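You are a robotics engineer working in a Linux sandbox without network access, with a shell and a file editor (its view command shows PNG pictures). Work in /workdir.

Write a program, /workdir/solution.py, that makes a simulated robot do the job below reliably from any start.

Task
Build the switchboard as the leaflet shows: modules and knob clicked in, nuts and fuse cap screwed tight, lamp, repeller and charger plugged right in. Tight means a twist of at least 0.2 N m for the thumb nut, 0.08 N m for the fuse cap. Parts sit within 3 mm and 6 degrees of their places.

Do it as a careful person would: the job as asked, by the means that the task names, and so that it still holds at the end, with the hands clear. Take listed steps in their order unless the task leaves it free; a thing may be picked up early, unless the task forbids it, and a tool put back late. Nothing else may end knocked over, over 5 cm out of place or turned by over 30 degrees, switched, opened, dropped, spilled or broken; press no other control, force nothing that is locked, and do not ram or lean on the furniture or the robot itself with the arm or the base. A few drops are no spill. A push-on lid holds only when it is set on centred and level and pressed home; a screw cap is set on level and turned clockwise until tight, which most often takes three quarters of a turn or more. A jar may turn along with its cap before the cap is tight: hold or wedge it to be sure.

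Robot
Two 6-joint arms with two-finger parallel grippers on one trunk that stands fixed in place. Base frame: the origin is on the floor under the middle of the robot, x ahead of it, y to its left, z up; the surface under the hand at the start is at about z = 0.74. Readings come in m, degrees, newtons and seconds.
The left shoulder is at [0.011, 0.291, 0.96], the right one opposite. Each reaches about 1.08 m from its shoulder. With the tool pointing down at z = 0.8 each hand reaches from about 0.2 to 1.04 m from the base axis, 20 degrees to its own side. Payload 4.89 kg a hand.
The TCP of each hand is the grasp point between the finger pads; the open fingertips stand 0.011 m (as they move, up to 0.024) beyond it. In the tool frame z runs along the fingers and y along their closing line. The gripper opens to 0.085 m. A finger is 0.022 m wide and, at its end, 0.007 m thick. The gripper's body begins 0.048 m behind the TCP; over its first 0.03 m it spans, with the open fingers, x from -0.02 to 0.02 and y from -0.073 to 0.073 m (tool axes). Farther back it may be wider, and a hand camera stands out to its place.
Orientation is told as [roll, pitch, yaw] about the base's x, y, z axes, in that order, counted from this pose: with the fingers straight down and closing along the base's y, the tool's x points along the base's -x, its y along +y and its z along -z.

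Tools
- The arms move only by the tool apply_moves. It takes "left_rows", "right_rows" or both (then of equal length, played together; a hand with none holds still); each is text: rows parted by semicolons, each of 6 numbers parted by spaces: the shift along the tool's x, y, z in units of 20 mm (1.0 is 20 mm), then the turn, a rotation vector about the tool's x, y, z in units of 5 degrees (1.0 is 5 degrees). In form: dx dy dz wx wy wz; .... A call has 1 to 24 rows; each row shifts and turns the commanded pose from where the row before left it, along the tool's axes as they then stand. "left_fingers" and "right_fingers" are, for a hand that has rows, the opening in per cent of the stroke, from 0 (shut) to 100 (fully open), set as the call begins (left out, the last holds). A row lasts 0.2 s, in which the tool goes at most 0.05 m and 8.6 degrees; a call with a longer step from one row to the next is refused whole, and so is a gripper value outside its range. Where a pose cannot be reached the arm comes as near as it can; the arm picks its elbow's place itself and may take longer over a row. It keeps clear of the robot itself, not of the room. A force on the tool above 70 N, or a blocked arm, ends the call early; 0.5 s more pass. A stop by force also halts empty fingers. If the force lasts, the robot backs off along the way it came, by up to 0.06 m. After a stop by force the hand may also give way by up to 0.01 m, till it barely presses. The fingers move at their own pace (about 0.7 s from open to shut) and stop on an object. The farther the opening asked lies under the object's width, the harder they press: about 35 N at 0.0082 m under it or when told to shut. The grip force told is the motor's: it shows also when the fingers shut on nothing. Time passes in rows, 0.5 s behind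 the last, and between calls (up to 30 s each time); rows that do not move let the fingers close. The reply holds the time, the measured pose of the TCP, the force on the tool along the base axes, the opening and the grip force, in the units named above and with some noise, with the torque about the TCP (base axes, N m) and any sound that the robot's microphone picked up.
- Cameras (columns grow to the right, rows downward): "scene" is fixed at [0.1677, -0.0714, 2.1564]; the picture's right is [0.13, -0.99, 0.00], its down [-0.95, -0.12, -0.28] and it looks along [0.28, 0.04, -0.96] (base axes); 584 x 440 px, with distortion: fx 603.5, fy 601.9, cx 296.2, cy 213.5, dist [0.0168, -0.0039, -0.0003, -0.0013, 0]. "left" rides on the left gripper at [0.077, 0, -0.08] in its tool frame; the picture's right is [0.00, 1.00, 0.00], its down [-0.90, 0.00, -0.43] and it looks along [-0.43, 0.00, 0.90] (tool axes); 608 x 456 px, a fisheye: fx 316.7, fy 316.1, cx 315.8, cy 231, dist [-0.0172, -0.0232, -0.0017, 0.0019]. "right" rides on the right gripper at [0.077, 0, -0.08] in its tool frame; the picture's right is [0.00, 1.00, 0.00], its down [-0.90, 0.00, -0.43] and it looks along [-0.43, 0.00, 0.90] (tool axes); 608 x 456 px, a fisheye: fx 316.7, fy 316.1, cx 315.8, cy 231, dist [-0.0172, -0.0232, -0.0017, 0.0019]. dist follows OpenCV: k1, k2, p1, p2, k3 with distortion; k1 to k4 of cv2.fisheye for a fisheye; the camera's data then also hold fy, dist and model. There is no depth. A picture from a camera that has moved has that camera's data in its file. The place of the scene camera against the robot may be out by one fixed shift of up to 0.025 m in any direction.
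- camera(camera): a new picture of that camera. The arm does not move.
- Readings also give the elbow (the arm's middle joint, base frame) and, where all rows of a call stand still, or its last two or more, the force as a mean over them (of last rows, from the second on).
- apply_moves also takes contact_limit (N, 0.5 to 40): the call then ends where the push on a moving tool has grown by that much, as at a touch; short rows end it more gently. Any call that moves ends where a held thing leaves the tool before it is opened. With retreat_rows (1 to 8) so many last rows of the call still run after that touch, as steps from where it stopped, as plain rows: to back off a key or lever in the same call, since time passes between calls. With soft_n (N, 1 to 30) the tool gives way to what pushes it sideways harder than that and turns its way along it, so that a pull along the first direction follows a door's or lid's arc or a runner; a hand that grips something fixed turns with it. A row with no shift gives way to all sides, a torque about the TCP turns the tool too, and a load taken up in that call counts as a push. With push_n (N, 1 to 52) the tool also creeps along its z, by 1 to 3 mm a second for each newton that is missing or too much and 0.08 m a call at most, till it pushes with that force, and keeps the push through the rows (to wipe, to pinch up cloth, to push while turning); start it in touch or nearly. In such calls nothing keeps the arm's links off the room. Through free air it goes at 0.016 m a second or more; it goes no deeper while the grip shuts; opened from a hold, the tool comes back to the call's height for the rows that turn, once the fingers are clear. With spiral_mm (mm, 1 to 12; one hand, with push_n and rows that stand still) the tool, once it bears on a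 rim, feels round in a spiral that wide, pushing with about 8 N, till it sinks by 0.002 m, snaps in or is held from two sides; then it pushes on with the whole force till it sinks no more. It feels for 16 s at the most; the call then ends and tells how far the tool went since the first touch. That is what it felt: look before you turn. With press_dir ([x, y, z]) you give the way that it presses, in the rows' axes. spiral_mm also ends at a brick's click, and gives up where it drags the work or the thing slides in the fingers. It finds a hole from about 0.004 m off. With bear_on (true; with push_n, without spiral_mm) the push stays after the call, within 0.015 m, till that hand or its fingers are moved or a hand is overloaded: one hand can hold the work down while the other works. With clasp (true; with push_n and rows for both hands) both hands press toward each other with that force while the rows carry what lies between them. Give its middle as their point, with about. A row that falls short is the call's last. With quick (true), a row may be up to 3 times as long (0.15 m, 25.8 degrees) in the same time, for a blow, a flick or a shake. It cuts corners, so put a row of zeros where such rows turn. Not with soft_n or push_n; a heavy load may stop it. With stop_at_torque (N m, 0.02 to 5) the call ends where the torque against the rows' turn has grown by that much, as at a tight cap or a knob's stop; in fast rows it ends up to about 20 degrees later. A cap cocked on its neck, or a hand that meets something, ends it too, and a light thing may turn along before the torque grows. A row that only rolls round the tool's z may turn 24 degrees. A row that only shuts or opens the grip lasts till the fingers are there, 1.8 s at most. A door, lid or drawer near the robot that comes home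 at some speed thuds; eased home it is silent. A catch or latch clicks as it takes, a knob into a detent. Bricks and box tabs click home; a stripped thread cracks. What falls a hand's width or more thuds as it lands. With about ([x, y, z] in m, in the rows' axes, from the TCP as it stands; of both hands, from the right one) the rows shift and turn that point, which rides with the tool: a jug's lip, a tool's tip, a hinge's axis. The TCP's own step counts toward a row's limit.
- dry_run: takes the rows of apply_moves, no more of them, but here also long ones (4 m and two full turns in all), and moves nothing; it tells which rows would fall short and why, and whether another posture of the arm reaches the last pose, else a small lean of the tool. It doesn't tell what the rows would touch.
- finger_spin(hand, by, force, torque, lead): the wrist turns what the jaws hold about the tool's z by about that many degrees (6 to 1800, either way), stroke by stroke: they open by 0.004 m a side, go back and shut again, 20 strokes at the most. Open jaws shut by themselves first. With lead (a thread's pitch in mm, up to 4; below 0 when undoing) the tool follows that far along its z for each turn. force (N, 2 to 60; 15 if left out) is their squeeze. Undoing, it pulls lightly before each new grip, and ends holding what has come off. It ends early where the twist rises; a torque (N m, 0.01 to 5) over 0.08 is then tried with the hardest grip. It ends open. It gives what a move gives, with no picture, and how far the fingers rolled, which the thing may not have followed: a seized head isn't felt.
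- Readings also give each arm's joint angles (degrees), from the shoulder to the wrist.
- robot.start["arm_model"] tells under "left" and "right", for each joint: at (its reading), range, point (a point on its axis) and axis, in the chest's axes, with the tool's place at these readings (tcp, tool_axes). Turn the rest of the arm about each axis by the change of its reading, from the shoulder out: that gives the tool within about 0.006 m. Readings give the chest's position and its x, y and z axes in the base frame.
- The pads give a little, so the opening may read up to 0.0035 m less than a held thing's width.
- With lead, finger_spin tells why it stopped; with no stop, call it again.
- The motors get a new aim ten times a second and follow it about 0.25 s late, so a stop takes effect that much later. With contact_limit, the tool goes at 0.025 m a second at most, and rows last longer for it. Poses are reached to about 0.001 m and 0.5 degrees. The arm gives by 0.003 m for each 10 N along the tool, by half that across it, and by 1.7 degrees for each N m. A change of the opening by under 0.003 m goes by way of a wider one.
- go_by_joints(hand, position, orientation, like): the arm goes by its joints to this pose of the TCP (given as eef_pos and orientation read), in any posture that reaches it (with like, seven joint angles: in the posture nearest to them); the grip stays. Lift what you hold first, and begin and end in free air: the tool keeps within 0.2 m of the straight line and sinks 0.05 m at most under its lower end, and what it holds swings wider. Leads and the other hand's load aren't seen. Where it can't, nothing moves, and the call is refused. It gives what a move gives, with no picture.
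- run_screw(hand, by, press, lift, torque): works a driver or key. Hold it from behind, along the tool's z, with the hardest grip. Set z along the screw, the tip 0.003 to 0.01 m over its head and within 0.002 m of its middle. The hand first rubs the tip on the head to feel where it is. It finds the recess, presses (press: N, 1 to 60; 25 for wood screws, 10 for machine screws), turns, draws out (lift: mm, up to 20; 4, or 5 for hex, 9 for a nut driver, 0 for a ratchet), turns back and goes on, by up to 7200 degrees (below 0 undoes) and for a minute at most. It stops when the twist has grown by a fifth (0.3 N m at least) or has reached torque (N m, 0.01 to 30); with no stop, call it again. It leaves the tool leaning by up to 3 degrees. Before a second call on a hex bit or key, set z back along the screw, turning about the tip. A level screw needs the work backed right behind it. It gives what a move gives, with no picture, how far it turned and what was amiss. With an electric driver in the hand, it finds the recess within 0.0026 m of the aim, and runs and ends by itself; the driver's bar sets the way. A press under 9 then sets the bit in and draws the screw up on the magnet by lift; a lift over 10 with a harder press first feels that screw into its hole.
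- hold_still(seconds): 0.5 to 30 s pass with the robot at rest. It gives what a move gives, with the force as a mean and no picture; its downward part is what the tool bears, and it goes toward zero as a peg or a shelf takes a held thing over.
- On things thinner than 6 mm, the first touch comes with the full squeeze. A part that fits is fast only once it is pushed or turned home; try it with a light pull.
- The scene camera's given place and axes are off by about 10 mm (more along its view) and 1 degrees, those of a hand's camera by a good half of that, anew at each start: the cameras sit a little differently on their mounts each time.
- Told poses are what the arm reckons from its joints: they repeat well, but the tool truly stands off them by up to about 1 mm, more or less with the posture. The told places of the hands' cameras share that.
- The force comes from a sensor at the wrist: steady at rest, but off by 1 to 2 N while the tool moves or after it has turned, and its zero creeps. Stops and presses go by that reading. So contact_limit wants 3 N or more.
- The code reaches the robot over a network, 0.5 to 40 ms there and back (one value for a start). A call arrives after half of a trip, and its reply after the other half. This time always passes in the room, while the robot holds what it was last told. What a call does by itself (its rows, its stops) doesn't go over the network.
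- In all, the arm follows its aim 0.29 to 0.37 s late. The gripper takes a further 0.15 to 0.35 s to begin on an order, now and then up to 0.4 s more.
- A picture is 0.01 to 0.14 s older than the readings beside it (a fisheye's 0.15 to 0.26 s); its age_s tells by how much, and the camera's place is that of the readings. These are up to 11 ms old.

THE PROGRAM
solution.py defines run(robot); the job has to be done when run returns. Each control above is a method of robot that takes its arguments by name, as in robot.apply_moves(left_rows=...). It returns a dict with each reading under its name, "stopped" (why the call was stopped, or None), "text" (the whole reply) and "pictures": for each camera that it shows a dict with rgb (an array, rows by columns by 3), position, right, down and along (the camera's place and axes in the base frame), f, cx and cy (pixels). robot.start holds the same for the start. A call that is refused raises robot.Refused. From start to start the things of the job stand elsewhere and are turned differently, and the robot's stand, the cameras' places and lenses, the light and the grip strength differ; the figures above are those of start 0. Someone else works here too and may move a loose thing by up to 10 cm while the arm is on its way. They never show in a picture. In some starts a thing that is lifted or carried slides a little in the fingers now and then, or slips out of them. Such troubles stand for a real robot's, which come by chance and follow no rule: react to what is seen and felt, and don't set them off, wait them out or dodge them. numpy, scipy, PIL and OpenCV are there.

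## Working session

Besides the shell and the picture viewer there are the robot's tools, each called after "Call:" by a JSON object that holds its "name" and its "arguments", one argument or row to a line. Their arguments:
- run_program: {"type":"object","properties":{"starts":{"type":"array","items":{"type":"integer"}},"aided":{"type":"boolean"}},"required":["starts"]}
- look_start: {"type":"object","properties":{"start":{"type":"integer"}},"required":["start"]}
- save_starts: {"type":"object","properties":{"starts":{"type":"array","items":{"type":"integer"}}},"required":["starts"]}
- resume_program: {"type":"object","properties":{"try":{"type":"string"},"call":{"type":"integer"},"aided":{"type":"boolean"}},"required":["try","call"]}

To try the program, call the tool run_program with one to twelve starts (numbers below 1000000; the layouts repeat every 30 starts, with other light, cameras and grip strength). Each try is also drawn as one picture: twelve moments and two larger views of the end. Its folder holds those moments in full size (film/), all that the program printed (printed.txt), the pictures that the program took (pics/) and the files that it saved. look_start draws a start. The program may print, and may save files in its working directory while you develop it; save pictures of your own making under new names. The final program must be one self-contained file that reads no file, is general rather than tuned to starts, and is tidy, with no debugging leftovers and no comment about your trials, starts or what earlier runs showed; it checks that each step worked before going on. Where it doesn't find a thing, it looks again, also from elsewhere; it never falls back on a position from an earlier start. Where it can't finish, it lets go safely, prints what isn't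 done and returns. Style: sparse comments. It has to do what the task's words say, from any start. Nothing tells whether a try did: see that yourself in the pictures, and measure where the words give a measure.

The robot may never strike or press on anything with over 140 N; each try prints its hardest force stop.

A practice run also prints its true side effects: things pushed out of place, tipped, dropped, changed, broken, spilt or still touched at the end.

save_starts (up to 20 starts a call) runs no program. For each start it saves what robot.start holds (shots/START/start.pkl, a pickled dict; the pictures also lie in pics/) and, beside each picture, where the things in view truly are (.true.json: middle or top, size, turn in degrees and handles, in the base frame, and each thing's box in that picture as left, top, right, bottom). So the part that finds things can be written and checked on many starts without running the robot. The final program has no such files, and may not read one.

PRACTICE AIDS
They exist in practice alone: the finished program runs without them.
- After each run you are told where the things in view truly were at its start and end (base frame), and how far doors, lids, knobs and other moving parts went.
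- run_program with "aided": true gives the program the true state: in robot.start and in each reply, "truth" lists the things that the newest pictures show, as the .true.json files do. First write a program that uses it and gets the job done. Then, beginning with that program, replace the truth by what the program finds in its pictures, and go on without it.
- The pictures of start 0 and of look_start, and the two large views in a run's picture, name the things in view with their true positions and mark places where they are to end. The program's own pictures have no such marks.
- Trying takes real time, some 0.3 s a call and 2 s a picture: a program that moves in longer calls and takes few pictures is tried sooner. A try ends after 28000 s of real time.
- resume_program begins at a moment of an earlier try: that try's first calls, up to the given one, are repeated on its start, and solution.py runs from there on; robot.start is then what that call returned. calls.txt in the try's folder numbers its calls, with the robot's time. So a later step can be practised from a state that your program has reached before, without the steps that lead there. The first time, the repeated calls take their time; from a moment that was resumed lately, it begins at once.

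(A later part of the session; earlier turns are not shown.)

```bash
cd /workdir && cat src/cc_find.py
```

```text
# ---------------------------------------------------------------- finding things

LOOSE_FIT = (20, 12, 6, 3), (10, 10, 8, 4, 4, 4)
ROUGH_FIT = (12, 8, 5, 3), (5, 5, 5, 10, 10, 10)
GOOD_MATCH, FAIR_MATCH = 1.05, 0.85


def beyond_tray(things, points):
    """How far points lie outside the tray's outline; below 0 inside it."""
    return min(((np.abs(apply(inverse(t.pose), points)) - t.shape.solids[0].high)[..., :2].max(-1)
                for t in things if t.kind is TRAY), default=np.ones(np.shape(points)[:-1]))


def on_ground(things, points, floor=0.0):
    """Points set down on the bench or the tray, or on a floor so high above the bench."""
    points = np.array(points)
    points[..., 2] = BENCH_Z + np.maximum(floor, TRAY_THICK * MM * (beyond_tray(things, points) < 0))
    return points


def best_views(views, point, count):
    """The views that show a point from near by and from high enough."""
    ring = point + 0.015 * np.array([EX, -EX, EY, -EY])
    merits = [(sample(v.free, v.project(ring)[None]).mean() - 0.4) * (unit(v.eye - point)[2] - 0.4) ** 0.5
              / norm(v.eye - point) if unit(v.eye - point)[2] > 0.5 else 0 for v in views]
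    return [views[i] for i in np.argsort(merits)[::-1][:count] if merits[i] > 0]


def unexplained(view, things):
    """The pixels of a view that none of the things accounts for."""
    taken = np.zeros(view.free.shape, np.uint8)
    for thing in things:
        for solid in thing.shape.solids * (thing.kind is not TRAY):
            rows, columns = np.nonzero(view.cover(apply(thing.pose, solid.edges[:, :3])))
            if thing.kind is LEAFLET:
                same = np.isfinite(first_depth([thing], view.eye, view.rays(np.c_[columns, rows])))
            else:
                same = view.votes(view.image[rows, columns])[:, solid.colour] > -0.5
            taken[rows[same], columns[same]] = 1
    return view.free * (1 - cv2.dilate(taken, np.ones((3, 3), np.uint8)))


def likely_spots(kinds, views, masks, xs, ys, floor, count, any_way):
    """Where the views show most of these kinds' colours."""
    kind = min(kinds, key=lambda k: k.shape.radius)
    colours = list({c for k in kinds for c in k.skin_colours} - {WOOD, ANY, *(() if any_way else (WHITE, DARK))}
                   | {kind.colour})
    size = kind.shape.radius * (0.45 if kind.large else 0.25) / (xs[1] - xs[0])
    spots = plane(xs, ys, BENCH_Z + floor + 0.004 + min(0.03, 0.8 * kind.shape.corners[:, 2].max()))
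    total, weight = 0.0, 0.02
    for view in views:
        uv = view.project(spots)
        share = unit(view.eye - spots)[..., 2] ** 6
        total += share * sample(masks[view], uv) * view.votes_at(uv)[..., colours].max(-1).clip(0)
        weight += share * sample(view.free, uv)
    level = ndimage.gaussian_filter(total / weight, size)
    peaks = (level == ndimage.maximum_filter(level, int(3 * size) + 2)) & (level > (0.06 if kind.large else 0.15))
    return spots[peaks][np.argsort(-level[peaks])[:count]]


def match(kind, poses, views, masks, spot, span):
    """Slides each pose of a kind about a spot on the ground. Gives its best sum of votes (mm2) and place."""
    steps = int(span / kind.cell)
    points = np.einsum('oij,pj->opi', poses[:, :3, :3], kind.skin, optimize=True) + poses[:, None, :3, 3]
    origin = spot - EZ * points[0, :, 2].min()
    middle = origin[2]
    points = (points + origin).astype(np.float32)
    colours = np.unique(kind.skin_colours)
    scores = 0.0
    for view in views:
        eye = view.eye.astype(np.float32)
        scale = np.float32(middle - eye[2]) / np.minimum(points[..., 2] - eye[2], 0.55 * (middle - eye[2]))
        cells = np.rint((eye[:2] - spot[:2] + (points[..., :2] - eye[:2]) * scale[..., None]) / kind.cell).astype(int)
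        half = min(np.abs(cells).max(), 40)
        size = 2 * half + 1
        cells = cells.clip(-half, half) + half
        nearest = np.zeros(len(poses) * size * size, int)
        np.maximum.at(nearest, ((np.arange(len(poses))[:, None] * size + cells[..., 0]) * size + cells[..., 1]).ravel(),
                      ((scale * 1e5).astype(int) * 16 + kind.skin_colours).ravel())
        stencils = (nearest.reshape(len(poses), 1, -1) % 16 == colours[:, None]).astype(np.float32)
        line = np.arange(-half - steps, half + steps + 1) * kind.cell
        uv = view.project(plane(spot[0] + line, spot[1] + line, middle))
        votes = view.votes_at(uv)[..., colours] * sample(masks[view], uv)[..., None]
        windows = np.lib.stride_tricks.sliding_window_view(votes, (size, size), (0, 1))
        scores += stencils.reshape(len(poses), -1) @ windows.reshape((2 * steps + 1) ** 2, -1).T
    places = (np.array(np.divmod(scores.argmax(1), 2 * steps + 1)).T - steps) * kind.cell
    return [(score * (kind.cell / MM) ** 2 / len(views), shift(*place) @ shift(*origin) @ T)
            for score, place, T in zip(scores.max(1), places, poses)]


def judge(thing, views, others):
    """The sum (mm2 a view) and the mean of the votes for a thing's colours where it should show."""
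    if thing.kind is FUSE and not isinstance(views[0], Change):
        axis = apply(thing.pose, np.outer(np.arange(2, 25, 2), EZ) * MM)[None]
        speck, free = np.concatenate([[sample(m, v.project(axis))[0] for m in specks(v, others)] for v in views], 1)
        total = speck.clip(0, 0.5) @ free * 2 + 0.6 * (thing.foot > BENCH_Z + 12 * MM)
        return total, total / (free.sum() + 1)
    total = area = 0.0
    for view in views:
        reach = norm(thing.centre - view.eye)
        uv = view.project(apply(thing.pose, thing.kind.skin))
        low, high = uv.min(0).clip(0, view.free.shape[::-1]), uv.max(0).clip(0, view.free.shape[::-1])
        pitch = max(1.0, np.sqrt(np.prod(high - low) / (12000 if thing.kind.large else 2500)))
        uv = plane(*(np.arange(a, b + pitch, pitch) for a, b in zip(low, high)), 0)[..., :2]
        free = sample(view.free, uv) > 0.9
        rays, votes = view.rays(uv[free]), view.votes_at(uv)[free]
        depth, which, _ = thing.shape.cast(apply(inverse(thing.pose), view.eye), rays @ thing.pose[:3, :3])
        hit = np.flatnonzero(which >= 0)
        hit = hit[first_depth([t for t in others if t.kind is not TRAY], view.eye, rays[hit]) > depth[hit] + MM]
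        colours = np.full(free.shape, NOTHING)
        colours[free] = thing.shape.colours[which]
        mixed = ndimage.maximum_filter(colours, 3) > ndimage.minimum_filter(colours, 3, mode='constant', cval=NOTHING)
        sizes = np.where(mixed[free][hit], 0.3, 1) * (pitch * reach / view.focal[0] / MM) ** 2
        total += votes[hit, colours[free][hit]] @ sizes
        area += sizes.sum()
    return total / len(views), total / (area + 20)


def refine(thing, views, others, reaches=(8, 5, 3), spread=(4, 4, 3, 6, 6, 8)):
    """Fits a thing to the views, and notes how well it does."""
    thing.pose, thing.support = fit(thing.shape, thing.pose, views, spread, reaches, others)
    total, thing.likeness = judge(thing, views, others)
    thing.merit = total * (0.2 + thing.support)
    return thing


def plausible(things, bar):
    """Those of the things that match the views well enough, the best first."""
    good = [t for t in things if min(t.likeness, t.support) > bar / 3 and t.likeness + t.support > bar]
    return sorted(good, key=lambda t: -t.merit)


def tell_from_twin(thing, views, others):
    """Turns a thing round if its few telling marks speak for that."""
    def edges(T):
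        found = [e for view in views if (e := Edges(view, thing.shape, T, 3, others)).count]
        return sum(e.length @ ((e.strength * np.exp(-0.25 * e.offset ** 2)).max(1) - 0.3) for e in found)

    def dark_mouth(T):
        rim, total = thing.shape.solids[-1].corners, 0.0
        for view in views:
            facing = T[:3, 2] @ unit(T[:3, 3] - view.eye)
            uv = view.project(apply(T, [0.6 * rim, rim + 1.3 * MM * unit(rim)]))
            if facing > 0.2 and sample(view.free, uv).min() > 0.9:
                inner, outer = sample(view.image, uv).mean(-1) + 3
                total += facing * (np.log(np.percentile(outer, 30) / np.percentile(inner, 20)) - 0.22)
        return total

    if thing.kind.twin is not None:
        thing.pose = max(thing.pose, thing.pose @ thing.kind.twin, key=dark_mouth if thing.kind in (KNOB, CAP) else edges)


def guesses(kinds, views, masks, others, spots, span, any_way=False):
    """The things of these kinds that might rest near the spots, the likeliest first."""
    large = kinds[0].large
    rough = []
    for kind, spot in itertools.product(kinds, spots if views else ()):
        for poses in kind.tumbles if any_way else kind.rests:
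            found = sorted(match(kind, poses, views, masks, spot, span), key=lambda f: -f[0])
            other = [f for f in found if abs(wrap(gap(f[1], found[0][1])[1], 180 if len(poses) < 24 else 360)) > 50]
            rough += [(score, Thing(kind, T)) for score, T in found[:1] + other[:1]]
    rough.sort(key=lambda r: -r[0])
    if any_way and not large:
        rough = list(itertools.islice((r for r in rough if not any(overlap(r[1], t, 3 * MM) for t in others)), 25))
    style = LOOSE_FIT if large else ROUGH_FIT if any_way else ()
    fine = [refine(thing, views, others, *style) for score, thing in rough[:25 if any_way else 7]
            if score > 0.7 * rough[0][0] > 0]
    return sorted(fine, key=lambda t: -t.merit)


def lines(low, high, pitch):
    return [np.arange(a + 0.01, b - 0.01, pitch) for a, b in zip(low, high)]


def find(kinds, views, others, low, high, any_way=False, bar=GOOD_MATCH):
    """Looks all over the views for one thing of each listed kind."""
    wanted, found = list(kinds), []
    for colour in (CREAM, GREY, WOOD, RED, GREEN, YELLOW, BRASS, WHITE, BLUE, DARK):
        tried = []
        while group := list(dict.fromkeys(k for k in wanted if k.colour == colour)):
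            known = others + found
            masks = {view: unexplained(view, known) for view in views}
            count = sum(k.colour == colour for k in wanted) + 4
            pitch, span, shown = (0.008, 0.1, 5) if group[0].large else (0.004, 0.025, 4)
            spots = [s for s in likely_spots(group, views, masks, *lines(low, high, pitch), 0, count, any_way)
                     if all(norm(s - t) > 0.006 for t in tried)]
            tried += spots
            things = [t for s in spots for t in
                      guesses(group, best_views(views, s, shown), masks, known, [on_ground(known, s)], span, any_way)]
            for thing in plausible(things, bar):
                inside = min(np.r_[thing.centre[:2] - low, high - thing.centre[:2]]) > 0.015
                if thing.kind in wanted and inside and not any(overlap(thing, t) for t in others + found):
                    wanted.remove(thing.kind)
                    found.append(thing)
            if len(known) == len(others + found):
                break
    if FUSE in wanted:
        found += find_fuse(views, others + found, *lines(low, high, 0.0015))[:1]
    return found


def find_fallen(kind, views, others, low, high, hints):
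    """Looks for a thing that may lie any way up and at any height. hints are poses worth trying."""
    masks = {view: view.free for view in views}
    pitch, span = (0.008, 0.08) if kind.large else (0.002, 0.02)
    spots = [on_ground(others, spot, floor) for floor in np.arange(0, 0.085, 0.025 if kind.large else 0.01)
             for spot in likely_spots([kind], views, masks, *lines(low, high, pitch), floor, 2, True)]
    spots += [spot + (0.2 - drop) * EZ for spot in spots
              if (drop := first_depth(others, spot + 0.2 * EZ, -EZ[None])[0]) < 1]
    found = guesses([kind], views, masks, others, spots, span, True)
    found += [refine(Thing(kind, T), views, others, *ROUGH_FIT) for T in hints]
    found = [refine(t, views, others, (5, 3)) for t in found]
    return max((t for t in found if t.likeness > 0.33 and t.support > 0.55 and borne(t, others)),
               key=lambda t: t.merit * t.support, default=None)


def depths(a, b):
    return -b.shape.distance(apply(inverse(b.pose) @ a.pose, a.kind.skin))


def overlap(a, b, deeper=0.0):
    return b.kind is not TRAY and (depths(a, b) > deeper).mean() > 0.1


def borne(thing, others):
    """Whether a thing lies on something, and not deep in it."""
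    depth = max(BENCH_Z - thing.foot, *(depths(thing, t).max() for t in others))
    return depth > (-0.025 if thing.kind.large else -0.004) and not any(overlap(thing, t, 2 * MM) for t in others)


def specks(view, things):
    """How much each pixel is grey and unlike all round it, and which pixels no known thing covers."""
    level = np.log(view.image / view.arm.white.astype(np.float32) + 0.03)
    light, warmth = level.mean(-1), cv2.GaussianBlur(level[..., 0] - level[..., 1], (0, 0), 1)
    looks = np.array([light / 0.1, warmth / 0.02])
    radius = 0.014 * view.focal[0] / (view.eye[2] - BENCH_Z)
    ring = [np.roll(looks, (round(radius * np.cos(a)), round(radius * np.sin(a))), (1, 2)) - looks
            for a in np.arange(24) * np.pi / 12]
    contrast = np.inf
    for a, b in zip(ring, ring[1:] + ring[:1]):
        share = np.clip((a * (a - b)).sum(0) / (((a - b) ** 2).sum(0) + 1e-6), 0, 1)
        contrast = np.minimum(contrast, ((a + share * (b - a)) ** 2).sum(0))
    grey = (np.abs(warmth - 0.08) < 0.17) & (light > -1.2)
    uv = plane(*(np.arange(0.5, size, 2) for size in light.shape), 0)[..., 1::-1]
    rays = view.rays(uv.reshape(-1, 2))
    height = view.eye[2] + rays[:, 2] * np.minimum(first_depth(things, view.eye, rays), 9)
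    covered = cv2.resize((height > BENCH_Z + 10 * MM).reshape(uv.shape[:2]).astype(np.uint8), light.shape[::-1])
    return contrast / (contrast + 1) * grey, view.free * (1 - cv2.dilate(covered, np.ones((5, 5), np.uint8)))


def find_fuse(views, others, xs, ys):
    """The places where the specks of all views line up as a standing or lying fuse, the likeliest first."""
    maps = [specks(view, others) for view in views]
    feet = on_ground(others, plane(xs, ys, 0))

    def layer(height):
        total = weight = 0.0
        for view, (speck, free) in zip(views, maps):
            uv = view.project(feet + height * MM * EZ)
            share = sample(free, uv) * unit(view.eye - feet)[..., 2].clip(0.45, 0.8) ** 4
            total, weight = total + share * sample(speck, uv), weight + share
        level = (total / (weight + 0.4)).astype(np.float32)
        return level - cv2.GaussianBlur(level, (0, 0), 8 * MM / (xs[1] - xs[0]))

    layers = [layer(height) for height in (3, 10, 17, 24)]
    poses, scores = [np.eye(4)], [np.mean(layers, 0)]
    for yaw in range(0, 180, 15):
        poses.append(shift(z=3 * MM) @ turn(EZ, yaw) @ turn(EY, 90) @ shift(*-FUSE.shape.centre))
        along = [ndimage.shift(layers[0], poses[-1][:2, 2] * step * MM / (xs[1] - xs[0]), order=1)
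                 for step in (-19, 19, -10, -5, 0, 5, 10)]
        scores.append(np.mean(along[2:], 0) - np.mean(along[:2], 0).clip(0))
    best = np.max(scores, 0)
    peaks = np.argwhere((best == ndimage.maximum_filter(best, 15)) & (best > 0.15))
    found = []
    for i, j in sorted(peaks, key=lambda p: -best[tuple(p)])[:12]:
        fuse = Thing(FUSE, shift(*feet[i, j]) @ poses[np.argmax([s[i, j] for s in scores])])
        room = min(t.shape.distance(apply(inverse(t.pose), fuse.centre)) for t in others if t.kind is not TRAY)
        if room > 0:
            seen = best_views(views, fuse.centre, 4)
            fuse.pose, support = fit(fuse.shape, fuse.pose, seen, (2, 2, 1, 1, 1, 5), (4, 3), others)
            if fuse.tilt > 45:  # a long edge fits as well further along
                support -= 0.6 * max(fit(fuse.shape, fuse.pose @ shift(z=s * 0.025), seen, [0.3] * 6, [3], others)[1]
                                     for s in SIDES)
            fuse.merit = best[i, j] * np.clip(support, 0, 0.75) ** 2 * min(1, 0.5 + room / 0.04)
            found.append(fuse)
    return sorted((t for t in found if t.merit > 0.06), key=lambda t: -t.merit)


def seen_votes(views, points, colour):
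    """The mean vote of the views for a colour at each point, and whether any of them shows it."""
    total = weight = 0.0
    for view in views:
        uv = view.project(points)
        share = sample(view.free, uv) * unit(view.eye - points)[..., 2] ** 2
        total, weight = total + share * view.votes_at(uv)[..., colour], weight + share
    return total / (weight + 0.02), weight > 0.1


def find_leaflet(views, others):
    """Slides the leaflet's white margin over the bench."""
    foot = [(-72, y, 10) for y in np.linspace(-205, 205, 16)]
    margin = foot + [(-75 + 0.577 * z, s * 206, z + 6) for z in (15, 35, 55, 75) for s in SIDES]
    around = [(-88, y, 0) for _, y, _ in foot] + [(x, s * 222, 0) for x in (-75, -70, -65) for s in SIDES]
    spots = plane(np.arange(0.6, 1.15, 0.004), np.arange(-0.4, 0.4, 0.005), BENCH_Z).reshape(-1, 1, 3)
    score = sum(seen_votes(views, spots + np.array(points) * MM, colour)[0].sum(1)
                for points, colour in ((margin, WHITE), (around, BENCH)))
    leaflet = Thing(LEAFLET, shift(*spots[score.argmax(), 0]))
    return refine(leaflet, views, others, (12, 6, 3), (10, 10, 0.3, 0.1, 0.1, 3))


def bench_corner(views, low):
    """The near right corner of the bench, which is no farther out than low: where it ends in the dark."""
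    xs, ys = lines(low - 0.04, low + BENCH_SIZE + 0.1, 0.003)
    dark, seen = seen_votes(views, plane(xs, ys, BENCH_Z), DARK)
    beyond = [((dark > 0) & seen).sum(axis) > 0.6 * seen.sum(axis) + 10 for axis in (1, 0)]
    return np.array([line[off & (line < line.mean())].max(initial=end) for line, off, end in zip((xs, ys), beyond, low)])


def holds_fuse(holder, view):
    """Whether the mouth of the fuse module is lighter than the wall below it; empty, it is darker."""
    mouth = apply(holder.pose, holder.shape.solids[-1].corners).mean(0)
    wall = mouth + (8 * unit((view.eye - mouth) * (1, 1, 0)) - 3 * EZ) * MM
    light = sample(view.image, view.project(np.array([[mouth, wall]])))[0].mean(-1)
    return light[0] > 0.85 * light[1]
```

```bash
cd /workdir && cat src/d_arm.py src/e_plan.py
```

```text
# ---------------------------------------------------------------- arms

DOWN = pose(np.diag([-1.0, 1.0, -1.0]))
LENS_AXIS = unit(np.array([-0.4304, 0, 0.9026]))
MOUNT = pose(np.array([EY, np.cross(LENS_AXIS, EY), LENS_AXIS]).T, (0.07697, 0, -0.0797))
STROKE = 85.3


def tool_at(point, yaw=0.0, lean=0.0):
    """A tool pose; lean tips the fingers toward the way that yaw faces."""
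    return shift(*point) @ turn(EZ, yaw) @ turn(EY, -lean) @ DOWN


def camera_at(point, yaw, dip):
    """The tool pose that puts the camera at point, looking dip degrees below the horizon."""
    return tool_at(point, yaw, 64.5 - dip) @ shift(*-MOUNT[:3, 3])


def camera_on(target, distance, yaw, dip):
    return camera_at(target, yaw, dip) @ shift(*-distance * LENS_AXIS)


def split_lean(T):
    """The rotation vector that leans a downward tool to T, and the yaw that remains."""
    axis = np.cross(-EZ, T[:3, 2])
    lean = unit(axis) * np.radians(angle(-EZ, T[:3, 2]))
    return lean, heading(rotation(-lean) @ -T[:3, 0])


class Arm:
    def __init__(self, robot, name):
        self.robot, self.name = robot, name
        model = robot.start['arm_model'][name]
        points = np.array(model['point']) + robot.start['chest position']
        side = np.array(model['axis'][1])
        flat = points - np.outer((points - points[0]) @ side, side)
        self.base = points[0]
        self.offsets = (points[[3, 4, 6]] - points[0]) @ side
        self.upper, self.fore = norm(flat[3] - flat[1]), norm(flat[4] - flat[3])
        self.wrist = abs((points[6] - points[5]) @ model['axis'][5])
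        self.hand = abs((np.array(model['tcp']) - model['point'][5]) @ model['axis'][6])
        self.white = np.full(3, 120.0)
        self.held = self.hold = self.taken_from = self.lost = None
        self.clicks, self.clicked = 0, False
        self.read(robot.start)
        picture = robot.start['pictures'][name]
        axes = Rotation.from_matrix(np.array([picture['right'], picture['down'], picture['along']]).T)
        self.mount = inverse(self.tool) @ pose(axes.as_matrix(), picture['position'])
        self.aim = self.tool.copy()

    def read(self, reply):
        self.reply = reply
        angles = Rotation.from_euler('xyz', reply[self.name + '_orientation'], degrees=True)
        self.tool = pose(angles.as_matrix(), reply[self.name + '_eef_pos']) @ DOWN
        self.width = reply[self.name + '_grip_width'] / MM
        self.roll = reply[self.name + '_joint angles'][6]
        for sound in re.findall('snap|click|pop', ' '.join(re.findall('heard:.*', reply['text']))):
            self.clicks += -1 if sound == 'pop' else 1
            self.clicked |= sound != 'pop'
        return reply

    def look(self):
        return View(self.robot.camera(camera=self.name)['pictures'][self.name], self)

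    def posture(self, T):
        """The wrist's roll and balls (x, y, z, radius) round the arm's links, or None if out of reach."""
        z = T[:3, 2]
        wrist = T[:3, 3] - self.hand * z
        span = wrist - self.base
        if norm(span[:2]) < 0.25:
            return None
        a = np.arctan2(span[1], span[0]) - np.arcsin(self.offsets[2] / norm(span[:2]))
        ahead, side = np.array([np.cos(a), np.sin(a), 0]), np.array([-np.sin(a), np.cos(a), 0])
        axis = unit(np.cross(z, side))
        end = wrist - self.wrist * axis - self.offsets[2] * side
        reach = norm(end - self.base)
        if not 0.17 < reach < self.upper + self.fore - 0.006 or abs(z @ side) > 0.9:
            return None
        rise = np.arcsin((end - self.base)[2] / reach) + np.arccos(
            (self.upper ** 2 + reach ** 2 - self.fore ** 2) / (2 * self.upper * reach))
        elbow = self.base + self.upper * (np.cos(rise) * ahead + np.sin(rise) * EZ)
        outward = -np.sign(self.offsets[2]) * side
        balls = [(*wrist - 0.02 * z, 0.056), (*wrist - (self.wrist + 0.02) * axis, 0.056),
                 (*end + 0.012 * outward, 0.056), ((*(elbow + end) / 2, 0.045)), (*elbow, 0.062)]
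        return np.degrees(np.arctan2(np.cross(axis, T[:3, 0]) @ z, -axis @ T[:3, 0])), np.array(balls)

    def drawn_in(self, T):
        """A pose, shifted a little if it is just too far or too near for the arm."""
        inward = unit((self.base - T[:3, 3] + self.hand * T[:3, 2]) * (1, 1, 0))
        shifted = (shift(*mm * MM * inward) @ T for mm in sorted(range(-60, 61, 2), key=abs))
        return next(filter(self.posture, shifted), T)

    def send(self, path, opening=None, **options):
        """Plays a list of poses, one a row. Tells whether it got through without a stop."""
        if opening is not None:
            options[self.name + '_fingers'] = float(np.clip(100 * opening / STROKE, 0, 100))
        for first in range(0, len(path), 24):
            poses = [self.aim] + path[first:first + 24]
            steps = [inverse(a) @ b for a, b in zip(poses, poses[1:])]
            rows = [np.r_[s[:3, 3] / 0.02, np.degrees(rotvec(s)) / 5] for s in steps]
            options[self.name + '_rows'] = ';'.join(' '.join(f'{v:.6f}' for v in row) for row in rows)
            stopped = self.read(self.robot.apply_moves(**options))['stopped'] or ''
            self.aim = poses[-1]
            if "row's line" in stopped:
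                line = poses[-1][:3, 3] - poses[0][:3, 3]
                share = (self.tool - poses[0])[:3, 3] @ line / max(line @ line, 1e-9)
                self.aim = blend(poses[0], poses[-1], np.clip(share, 0, 1))
                if gap(self.aim, self.tool)[0] > 2 * MM or gap(self.aim, self.tool)[1] > 1:
                    self.aim = self.tool.copy()
            elif stopped or 'the measured one' in self.reply['text']:
                self.aim = self.tool.copy()
            if self.held and (self.width < 3 or 'left the tool' in stopped):
                self.held, self.lost = None, self.held
                raise Trouble(f'the {self.lost.kind.name} slipped out')
            if stopped:
                return False
        return True

    @staticmethod
    def line(start, goal, step=0.04):
        distance, degrees = gap(start, goal)
        count = int(max(distance / step, degrees / 8)) + 1
        return [blend(start, goal, (i + 1) / count) for i in range(count)]

    def sweep(self, start, goal, step=0.04):
        """Like line, but the wrist turns the way that its range allows."""
        (lean_a, yaw_a), (lean_b, yaw_b) = split_lean(start), split_lean(goal)
        change = wrap(yaw_b - yaw_a)
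        ends = self.posture(start), self.posture(goal)
        if ends[0] and ends[1]:
            change += 360 * round((ends[1][0] - ends[0][0] - change) / 360)
        degrees = abs(change) + np.degrees(norm(lean_b - lean_a))
        count = int(max(gap(start, goal)[0] / step, degrees / 8.4)) + 1
        return [pose(rotation(lean_a + s * (lean_b - lean_a)), start[:3, 3] + s * (goal - start)[:3, 3])
                @ turn(EZ, yaw_a + s * change) @ DOWN for s in np.arange(1, count + 1) / count]

    def move(self, goal, step=0.02, opening=None, **options):
        return self.send(self.line(self.aim, goal, step), opening, **options)

    def rest(self):
        """A yielding call, after which the commanded pose is the measured one."""
        self.send([self.aim], soft_n=30)
        self.aim = self.tool.copy()

    def settle(self, goal):
        """Calls move the tool by whole mm and half degrees; this takes the nearest such step to goal."""
        self.rest()
        for _ in range(2):
            miss = inverse(self.tool) @ goal
            if np.abs(miss[:3, 3]).max() > 0.6 * MM or np.degrees(np.abs(rotvec(miss))).max() > 0.35:
                self.send(self.line(self.aim, goal, 0.004) + [goal], soft_n=30)
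                self.aim = self.tool.copy()

    def fingers(self, opening):
        self.send([self.aim] * 3, opening)

    def lift(self, mm):
        self.aim = self.tool.copy()
        if not self.move(self.drawn_in(up(self.aim, mm)), 0.008):
            raise Trouble(self.reply['stopped'])
        self.aim = self.tool.copy()

    def press(self, force, turn_by=0, **options):
        """Pushes straight down."""
        path = self.line(self.aim, self.aim @ turn(EZ, turn_by))
        self.send(path + path[-1:] * 4, push_n=force, press_dir=(-self.aim[2, :3]).tolist(), **options)
        self.aim = self.tool.copy()


# ---------------------------------------------------------------- room to move

@functools.cache
def hand_balls(width, slack):
    """Balls (x, y, z, radius) that fill the hand as it opens from width by slack a side, with some to spare."""
    balls = []
    for opening in {width, min(width + 2 * slack, STROKE), min(width + 3.4 * slack, STROKE)}:
        for i, solid in enumerate(gripper(opening).solids[:None if opening == width else 10]):
            pitch, radius = (3.5, 0.4) if i in (0, 1, 2, 6) else (7, 2.5) if i < 11 else (11, 5)
            points = np.r_[Shape([solid]).skin(pitch * MM)[0], solid.corners]
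            points[:, 0] *= 1 + 0.5 * slack * MM / np.abs(points[:, 0]).max()
            balls.append(np.c_[points, np.full(len(points), radius * MM)])
    return np.concatenate(balls)


def moved(T, balls):
    return np.c_[apply(T, balls[:, :3]), balls[:, 3]]


def lean_cost(T):
    return (np.degrees(np.arccos(np.clip(-T[..., 2, 2], -1, 1))) / 55) ** 2 + (T[..., 2, 1] / 0.4) ** 2


def roll_cost(posture):
    return (posture[0] / 250) ** 2


LYING = [turn(axis, side * 90) for axis in (EY, EX) for side in SIDES]
Plan = collections.namedtuple('Plan', 'cost grasp slack place leaving_slack')


class Grasp:
    """A tool pose in a thing's own frame, with the fingertips depth mm beyond the origin of T."""

    def __init__(self, T, depth, width, cost):
        self.width, self.cost = width, cost
        self.pose = T @ shift(z=(depth - finger_tip(width)) * MM)


@functools.cache
def grasps(kind, to_fit):
    """The ways to take a thing; to_fit leaves those that also do for fitting it."""
    if kind is GRID:
        return [Grasp(tool_at((x * MM, y * MM, 0), yaw + half), 1, width, cost) for half in (0, 180)
                for x, y, yaw, width, cost in ((0, 27, 90, 50, 0.0), (39, 0, 0, 27, 0.3), (48, 0, 0, 27, 0.4))]
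    if kind is COVER:
        return [Grasp(tool_at(12.5 * MM * EZ, yaw), 0, 8, 0) for yaw in (0, 180)]
    size_x, size_y, z0, z1, tips = kind.block
    found = [Grasp(tool_at(tips * MM * EZ, yaw), 0, size_x if yaw % 180 else size_y, 0)
             for yaw in range(0, 360, 90 if kind.period else 15)]
    if to_fit and kind in (NUT, CAP):
        return found
    most = 180 if not to_fit else 60 if kind in (FUSE, *PLUGS) else 20
    middle = shift(z=(z0 + z1) / 2 * MM)
    for yaw in range(0, 360, 90 if kind.period else 30):
        length, width = (size_y, size_x) if yaw % 180 else (size_x, size_y)
        found += pinches(middle @ turn(EZ, yaw), length * bool(kind.period), width, z1 - z0,
                         most if kind.period or yaw % 180 == 0 else 20, to_fit)
    if not to_fit and kind in (NUT, KNOB, CAP):
        for yaw in range(0, 360, 30):
            found += pinches(middle @ turn(EX, 180) @ turn(EZ, yaw), 0, size_x, z1 - z0, 20, False)
    if not to_fit and kind in (KNOB, CAP, *PLUGS):
        length = round(np.ptp(kind.shape.corners[:, 2]) / MM)
        for side in SIDES:
            found += pinches(shift(*kind.shape.centre) @ turn(EX, 90 * side), 6, length, 6, 180, False, 0.8)
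    return found


def pinches(middle, length, width, height, most, to_fit, cost=0.0):
    """Leaning grasps on two faces of this length and height. Those that sway only do for shifting a thing."""
    face = plane(np.linspace(-length, length, 9) / 2, np.linspace(-height, height, 9) / 2, 0).reshape(-1, 3)[:, [0, 2, 1]]
    offsets = (0, length / 4, -length / 4) if length > 30 and not to_fit else (0,)
    rises = (0, 8) if height > 20 else (0,)
    for lean, offset, rise in itertools.product(range(-most, min(most + 1, 180), 10), offsets, rises):
        on_pad = apply(inverse(tool_at((offset, 0, rise), 0, lean)), face)
        T = middle @ tool_at((offset * MM, 0, rise * MM), 0, lean)
        for depth in (10, 7, 4, 1.5, -1, -5)[:6 - to_fit]:
            share = np.mean((np.abs(on_pad[:, 0]) < 11) & (on_pad[:, 2] < depth))
            if share > 0.13:
                total = cost + 0.3 / share + (abs(offset) + rise) / 20
                yield Grasp(T, depth, width, total)
                for sway in (-14, -7, 7, 14) if not (to_fit or offset or rise) and 1 < depth < 10 else ():
                    yield Grasp(T @ turn(EX, sway), depth, width + 2, total + 0.3 + abs(sway) / 20)


@functools.lru_cache(1)
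def joined(parts):
    return Kind('box', CREAM, [Solid(apply(np.frombuffer(seat).reshape(4, 4), s.corners) / MM, s.colour, pitch=4, faint=s.faint)
                               for kind, seat in parts for s in kind.shape.solids], 360)


class Bench:
    """What is known to stand on the bench and round it. tried lists the grasps used in the present step."""

    def __init__(self):
        self.things, self.tried = [], []
        self.low = np.array([0.2, -0.7])

    @property
    def high(self):
        return self.low + BENCH_SIZE

    def but(self, *things):
        return [t for t in self.things if t not in things]

    def the(self, kind):
        return next((t for t in self.things if t.kind is kind), None)

    def loose(self):
        return [t for t in self.things if t.seat is None and t.kind not in (TRAY, LEAFLET)]

    def missing(self):
        return collections.Counter(s.kind for s in STEPS) - collections.Counter(t.kind for t in self.things)

    def over_box(self, thing):
        return (np.abs(apply(inverse(self.the(BOX).pose), thing.centre)) < BOX.shape.corners.max(0))[:2].all()

    def assembly(self):
        """The box with all that is fitted, as one thing."""
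        fitted = tuple((t.kind, t.seat.tobytes()) for t in self.things if t.seat is not None)
        return Thing(joined(fitted), self.the(BOX).pose)

    def move_box(self, T):
        for thing in self.things:
            if thing.seat is not None:
                thing.pose = T @ thing.seat

    def clearance(self, balls, things, enough=0.03):
        """How far balls keep off the bench, the things, and the walls behind its far and right edges."""
        points, radii = balls[:, :3], balls[:, 3]
        least = min(enough, (np.minimum.reduce([points[:, 2] - BENCH_Z, points[:, 1] - self.low[1] + 0.015,
                                                self.high[0] + 0.015 - points[:, 0]]) - radii).min())
        low, high = points.min(0), points.max(0)
        for thing in things:
            if least > -2 * MM and norm(thing.centre.clip(low, high) - thing.centre) < thing.shape.radius + radii.max() + least:
                local = apply(inverse(thing.pose), points)
                near = (np.maximum(thing.shape.corners.min(0) - local, local - thing.shape.corners.max(0)).max(1)
                        < radii + least)
                if near.any():
                    least = min(least, (thing.shape.distance(local[near]) - radii[near]).min())
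        return least

    def strain(self, arm, T, balls, things, margin=0.0):
        """How awkward a tool pose is, or None where the arm can't take it."""
        posture = arm.posture(T)
        if not posture or abs(posture[0]) > 162:
            return None
        if any(self.clearance(b, things, margin + MM) <= margin for b in (posture[1], moved(T, balls))):
            return None
        return roll_cost(posture)

    def ways(self, arm, T, width, slacks, things, margin=0.0):
        """The strain and the widest slack with which the hand gets down to a pose."""
        best = None
        for i, slack in reversed(list(enumerate(slacks))):
            balls = hand_balls(width, slack)
            strain = self.strain(arm, T, balls, things, margin)
            if strain is None or any(self.strain(arm, up(T, z), balls, things, margin) is None for z in (15, 40)):
                break
            best = strain + 0.25 * i ** 2, slack
        return best

    def best_place(self, arm, grasp, places, things):
        """The cost, the place and the slack with which a grasped thing is best let go."""
        tools = [place @ grasp.pose for place in places]
        options = sorted((lean_cost(T) + roll_cost(posture), i) for i, T in enumerate(tools)
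                         if T[2, 2] < 0 and (posture := arm.posture(T)))
        best = (np.inf, None, None)
        for cost, i in options:
            if cost + 0.01 < best[0] and (way := self.ways(arm, tools[i], grasp.width, (3, 1.6), things)):
                best = min(best, (lean_cost(tools[i]) + way[0], places[i], way[1]), key=lambda b: b[0])
        return best

    def plans(self, arm, thing, starts, places, to_fit):
        """For each pose that a thing may start from, the best way to one of the places, or None."""
        others, choices = self.but(thing), grasps(thing.kind, to_fit)
        leaving = functools.cache(lambda grasp: self.best_place(arm, grasp, places, others))
        poses = np.array([g.pose for g in choices])
        own = np.array([g.cost + 0.25 * self.tried[:-1].count(g) for g in choices])
        least = own + lean_cost(np.array(places)[:, None] @ poses).min(0)
        for start in starts:
            best, costs = Plan(6.0, *[None] * 4), least + lean_cost(start @ poses)
            for i in np.argsort(costs):
                grasp, T = choices[i], start @ poses[i]
                if costs[i] + 0.05 < best.cost and (way := self.ways(arm, T, grasp.width, (6, 4, 2.5, 1.5), others)):
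                    cost, place, slack = leaving(grasp)
                    cost += own[i] + lean_cost(T) + way[0]
                    if cost < best.cost:
                        best = Plan(cost, grasp, way[1], place, slack)
            yield best if best.grasp else None

    def plan(self, arm, thing, places, to_fit):
        return next(self.plans(arm, thing, [thing.pose], places, to_fit)) if places else None

    def stops(self, arm, thing, rests):
        """Poses in which a thing can be set down on the freest flat spot before an arm."""
        others = self.but(thing)
        handy = np.array([arm.base[0] + 0.55, 0.8 * arm.base[1], BENCH_Z])
        spots = on_ground(others, handy + plane(*[np.arange(-0.22, 0.23, 0.01)] * 2, 0).reshape(-1, 3))
        room = np.minimum(np.abs(beyond_tray(others, spots)) * 2, (spots[:, 1] - self.low[1]) / 2.5)
        for other in others:
            local = apply(inverse(other.pose), spots + 0.01 * EZ)
            for solid in other.shape.solids[other.kind is TRAY:]:
                room = np.minimum(room, solid.distance(local) * (0.6 if other.kind in (BOX, LEAFLET) else 1))
        spot = spots[(room.clip(0, 0.08) - 0.08 * norm(spots - handy)).argmax()]
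        poses = [turn(EZ, yaw) @ rest @ shift(*-thing.shape.centre) for rest in rests for yaw in range(0, 360, 30)]
        return [shift(*spot - EZ * Thing(thing.kind, T).foot) @ T for T in poses]

    def detour(self, arm, thing, places):
        """A way to set a thing down so that it is easier to bring to one of the places."""
        lying = self.stops(arm, thing, LYING if thing.kind.period else LYING[:2])
        if thing.kind in (FUSE, *PLUGS):
            costs = np.array([p.cost if p else np.inf for p in self.plans(arm, thing, lying, places, True)])
            good = [T for T, cost in zip(lying, costs) if cost < costs.min() + 0.6]
        else:
            good = self.stops(arm, thing, [np.eye(4)])
        return self.plan(arm, thing, good, False) or self.plan(arm, thing, lying, False)

    def aside(self, arm, thing):
        """A way to set a thing down where there is room, if need be any way up."""
        for rests in LYING if thing.kind in PLUGS else [np.eye(4)], [*LYING, turn(EX, 180)]:
            if plan := self.plan(arm, thing, self.stops(arm, thing, rests), False):
                return plan

    def refuge(self, arm):
        """A place and a slack for setting down what an arm holds, as it lies in the fingers."""
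        thing, grasp = arm.held, Grasp(inverse(arm.hold), finger_tip(round(arm.width)), round(arm.width), 0)
        choices = [] if thing.kind.large else [LYING] if thing.kind in PLUGS else [[np.eye(4)], LYING]
        for rests in choices:
            _, place, slack = self.best_place(arm, grasp, self.stops(arm, thing, rests), self.but(thing))
            if slack:
                return place, slack
        return arm.taken_from, 3

    def route(self, arm, goal, opening):
        """Up, across and down, as low as is clear."""
        balls = hand_balls(round(max(arm.width, opening)), 0)
        if arm.held:
            skin = apply(arm.hold, arm.held.kind.skin[::3])
            balls = np.r_[balls, np.c_[skin, np.full(len(skin), 2 * MM)]]
        things = self.but(arm.held)
        middle = tool_at((arm.base[0] + 0.5, arm.base[1] * 0.7, BENCH_Z))
        for stops, height in itertools.product(([], [middle]), BENCH_Z + np.arange(0.09, 0.3, 0.03)):
            high = [arm.drawn_in(shift(z=max(0, height - moved(T, balls)[:, 2].min())) @ T)
                    for T in (arm.aim, *stops, goal)]
            across = [arm.drawn_in(T) for a, b in zip(high, high[1:]) for T in arm.sweep(a, b, 0.03 if arm.held else 0.04)]
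            if all((p := arm.posture(T)) and self.clearance(p[1], things) > 0
                   and self.clearance(moved(T, balls), things) > 0.01 for T in across):
                return arm.line(arm.aim, high[0], 0.025) + across + arm.line(high[-1], goal, 0.025)
        raise Trouble('no clear way for the arm')
```

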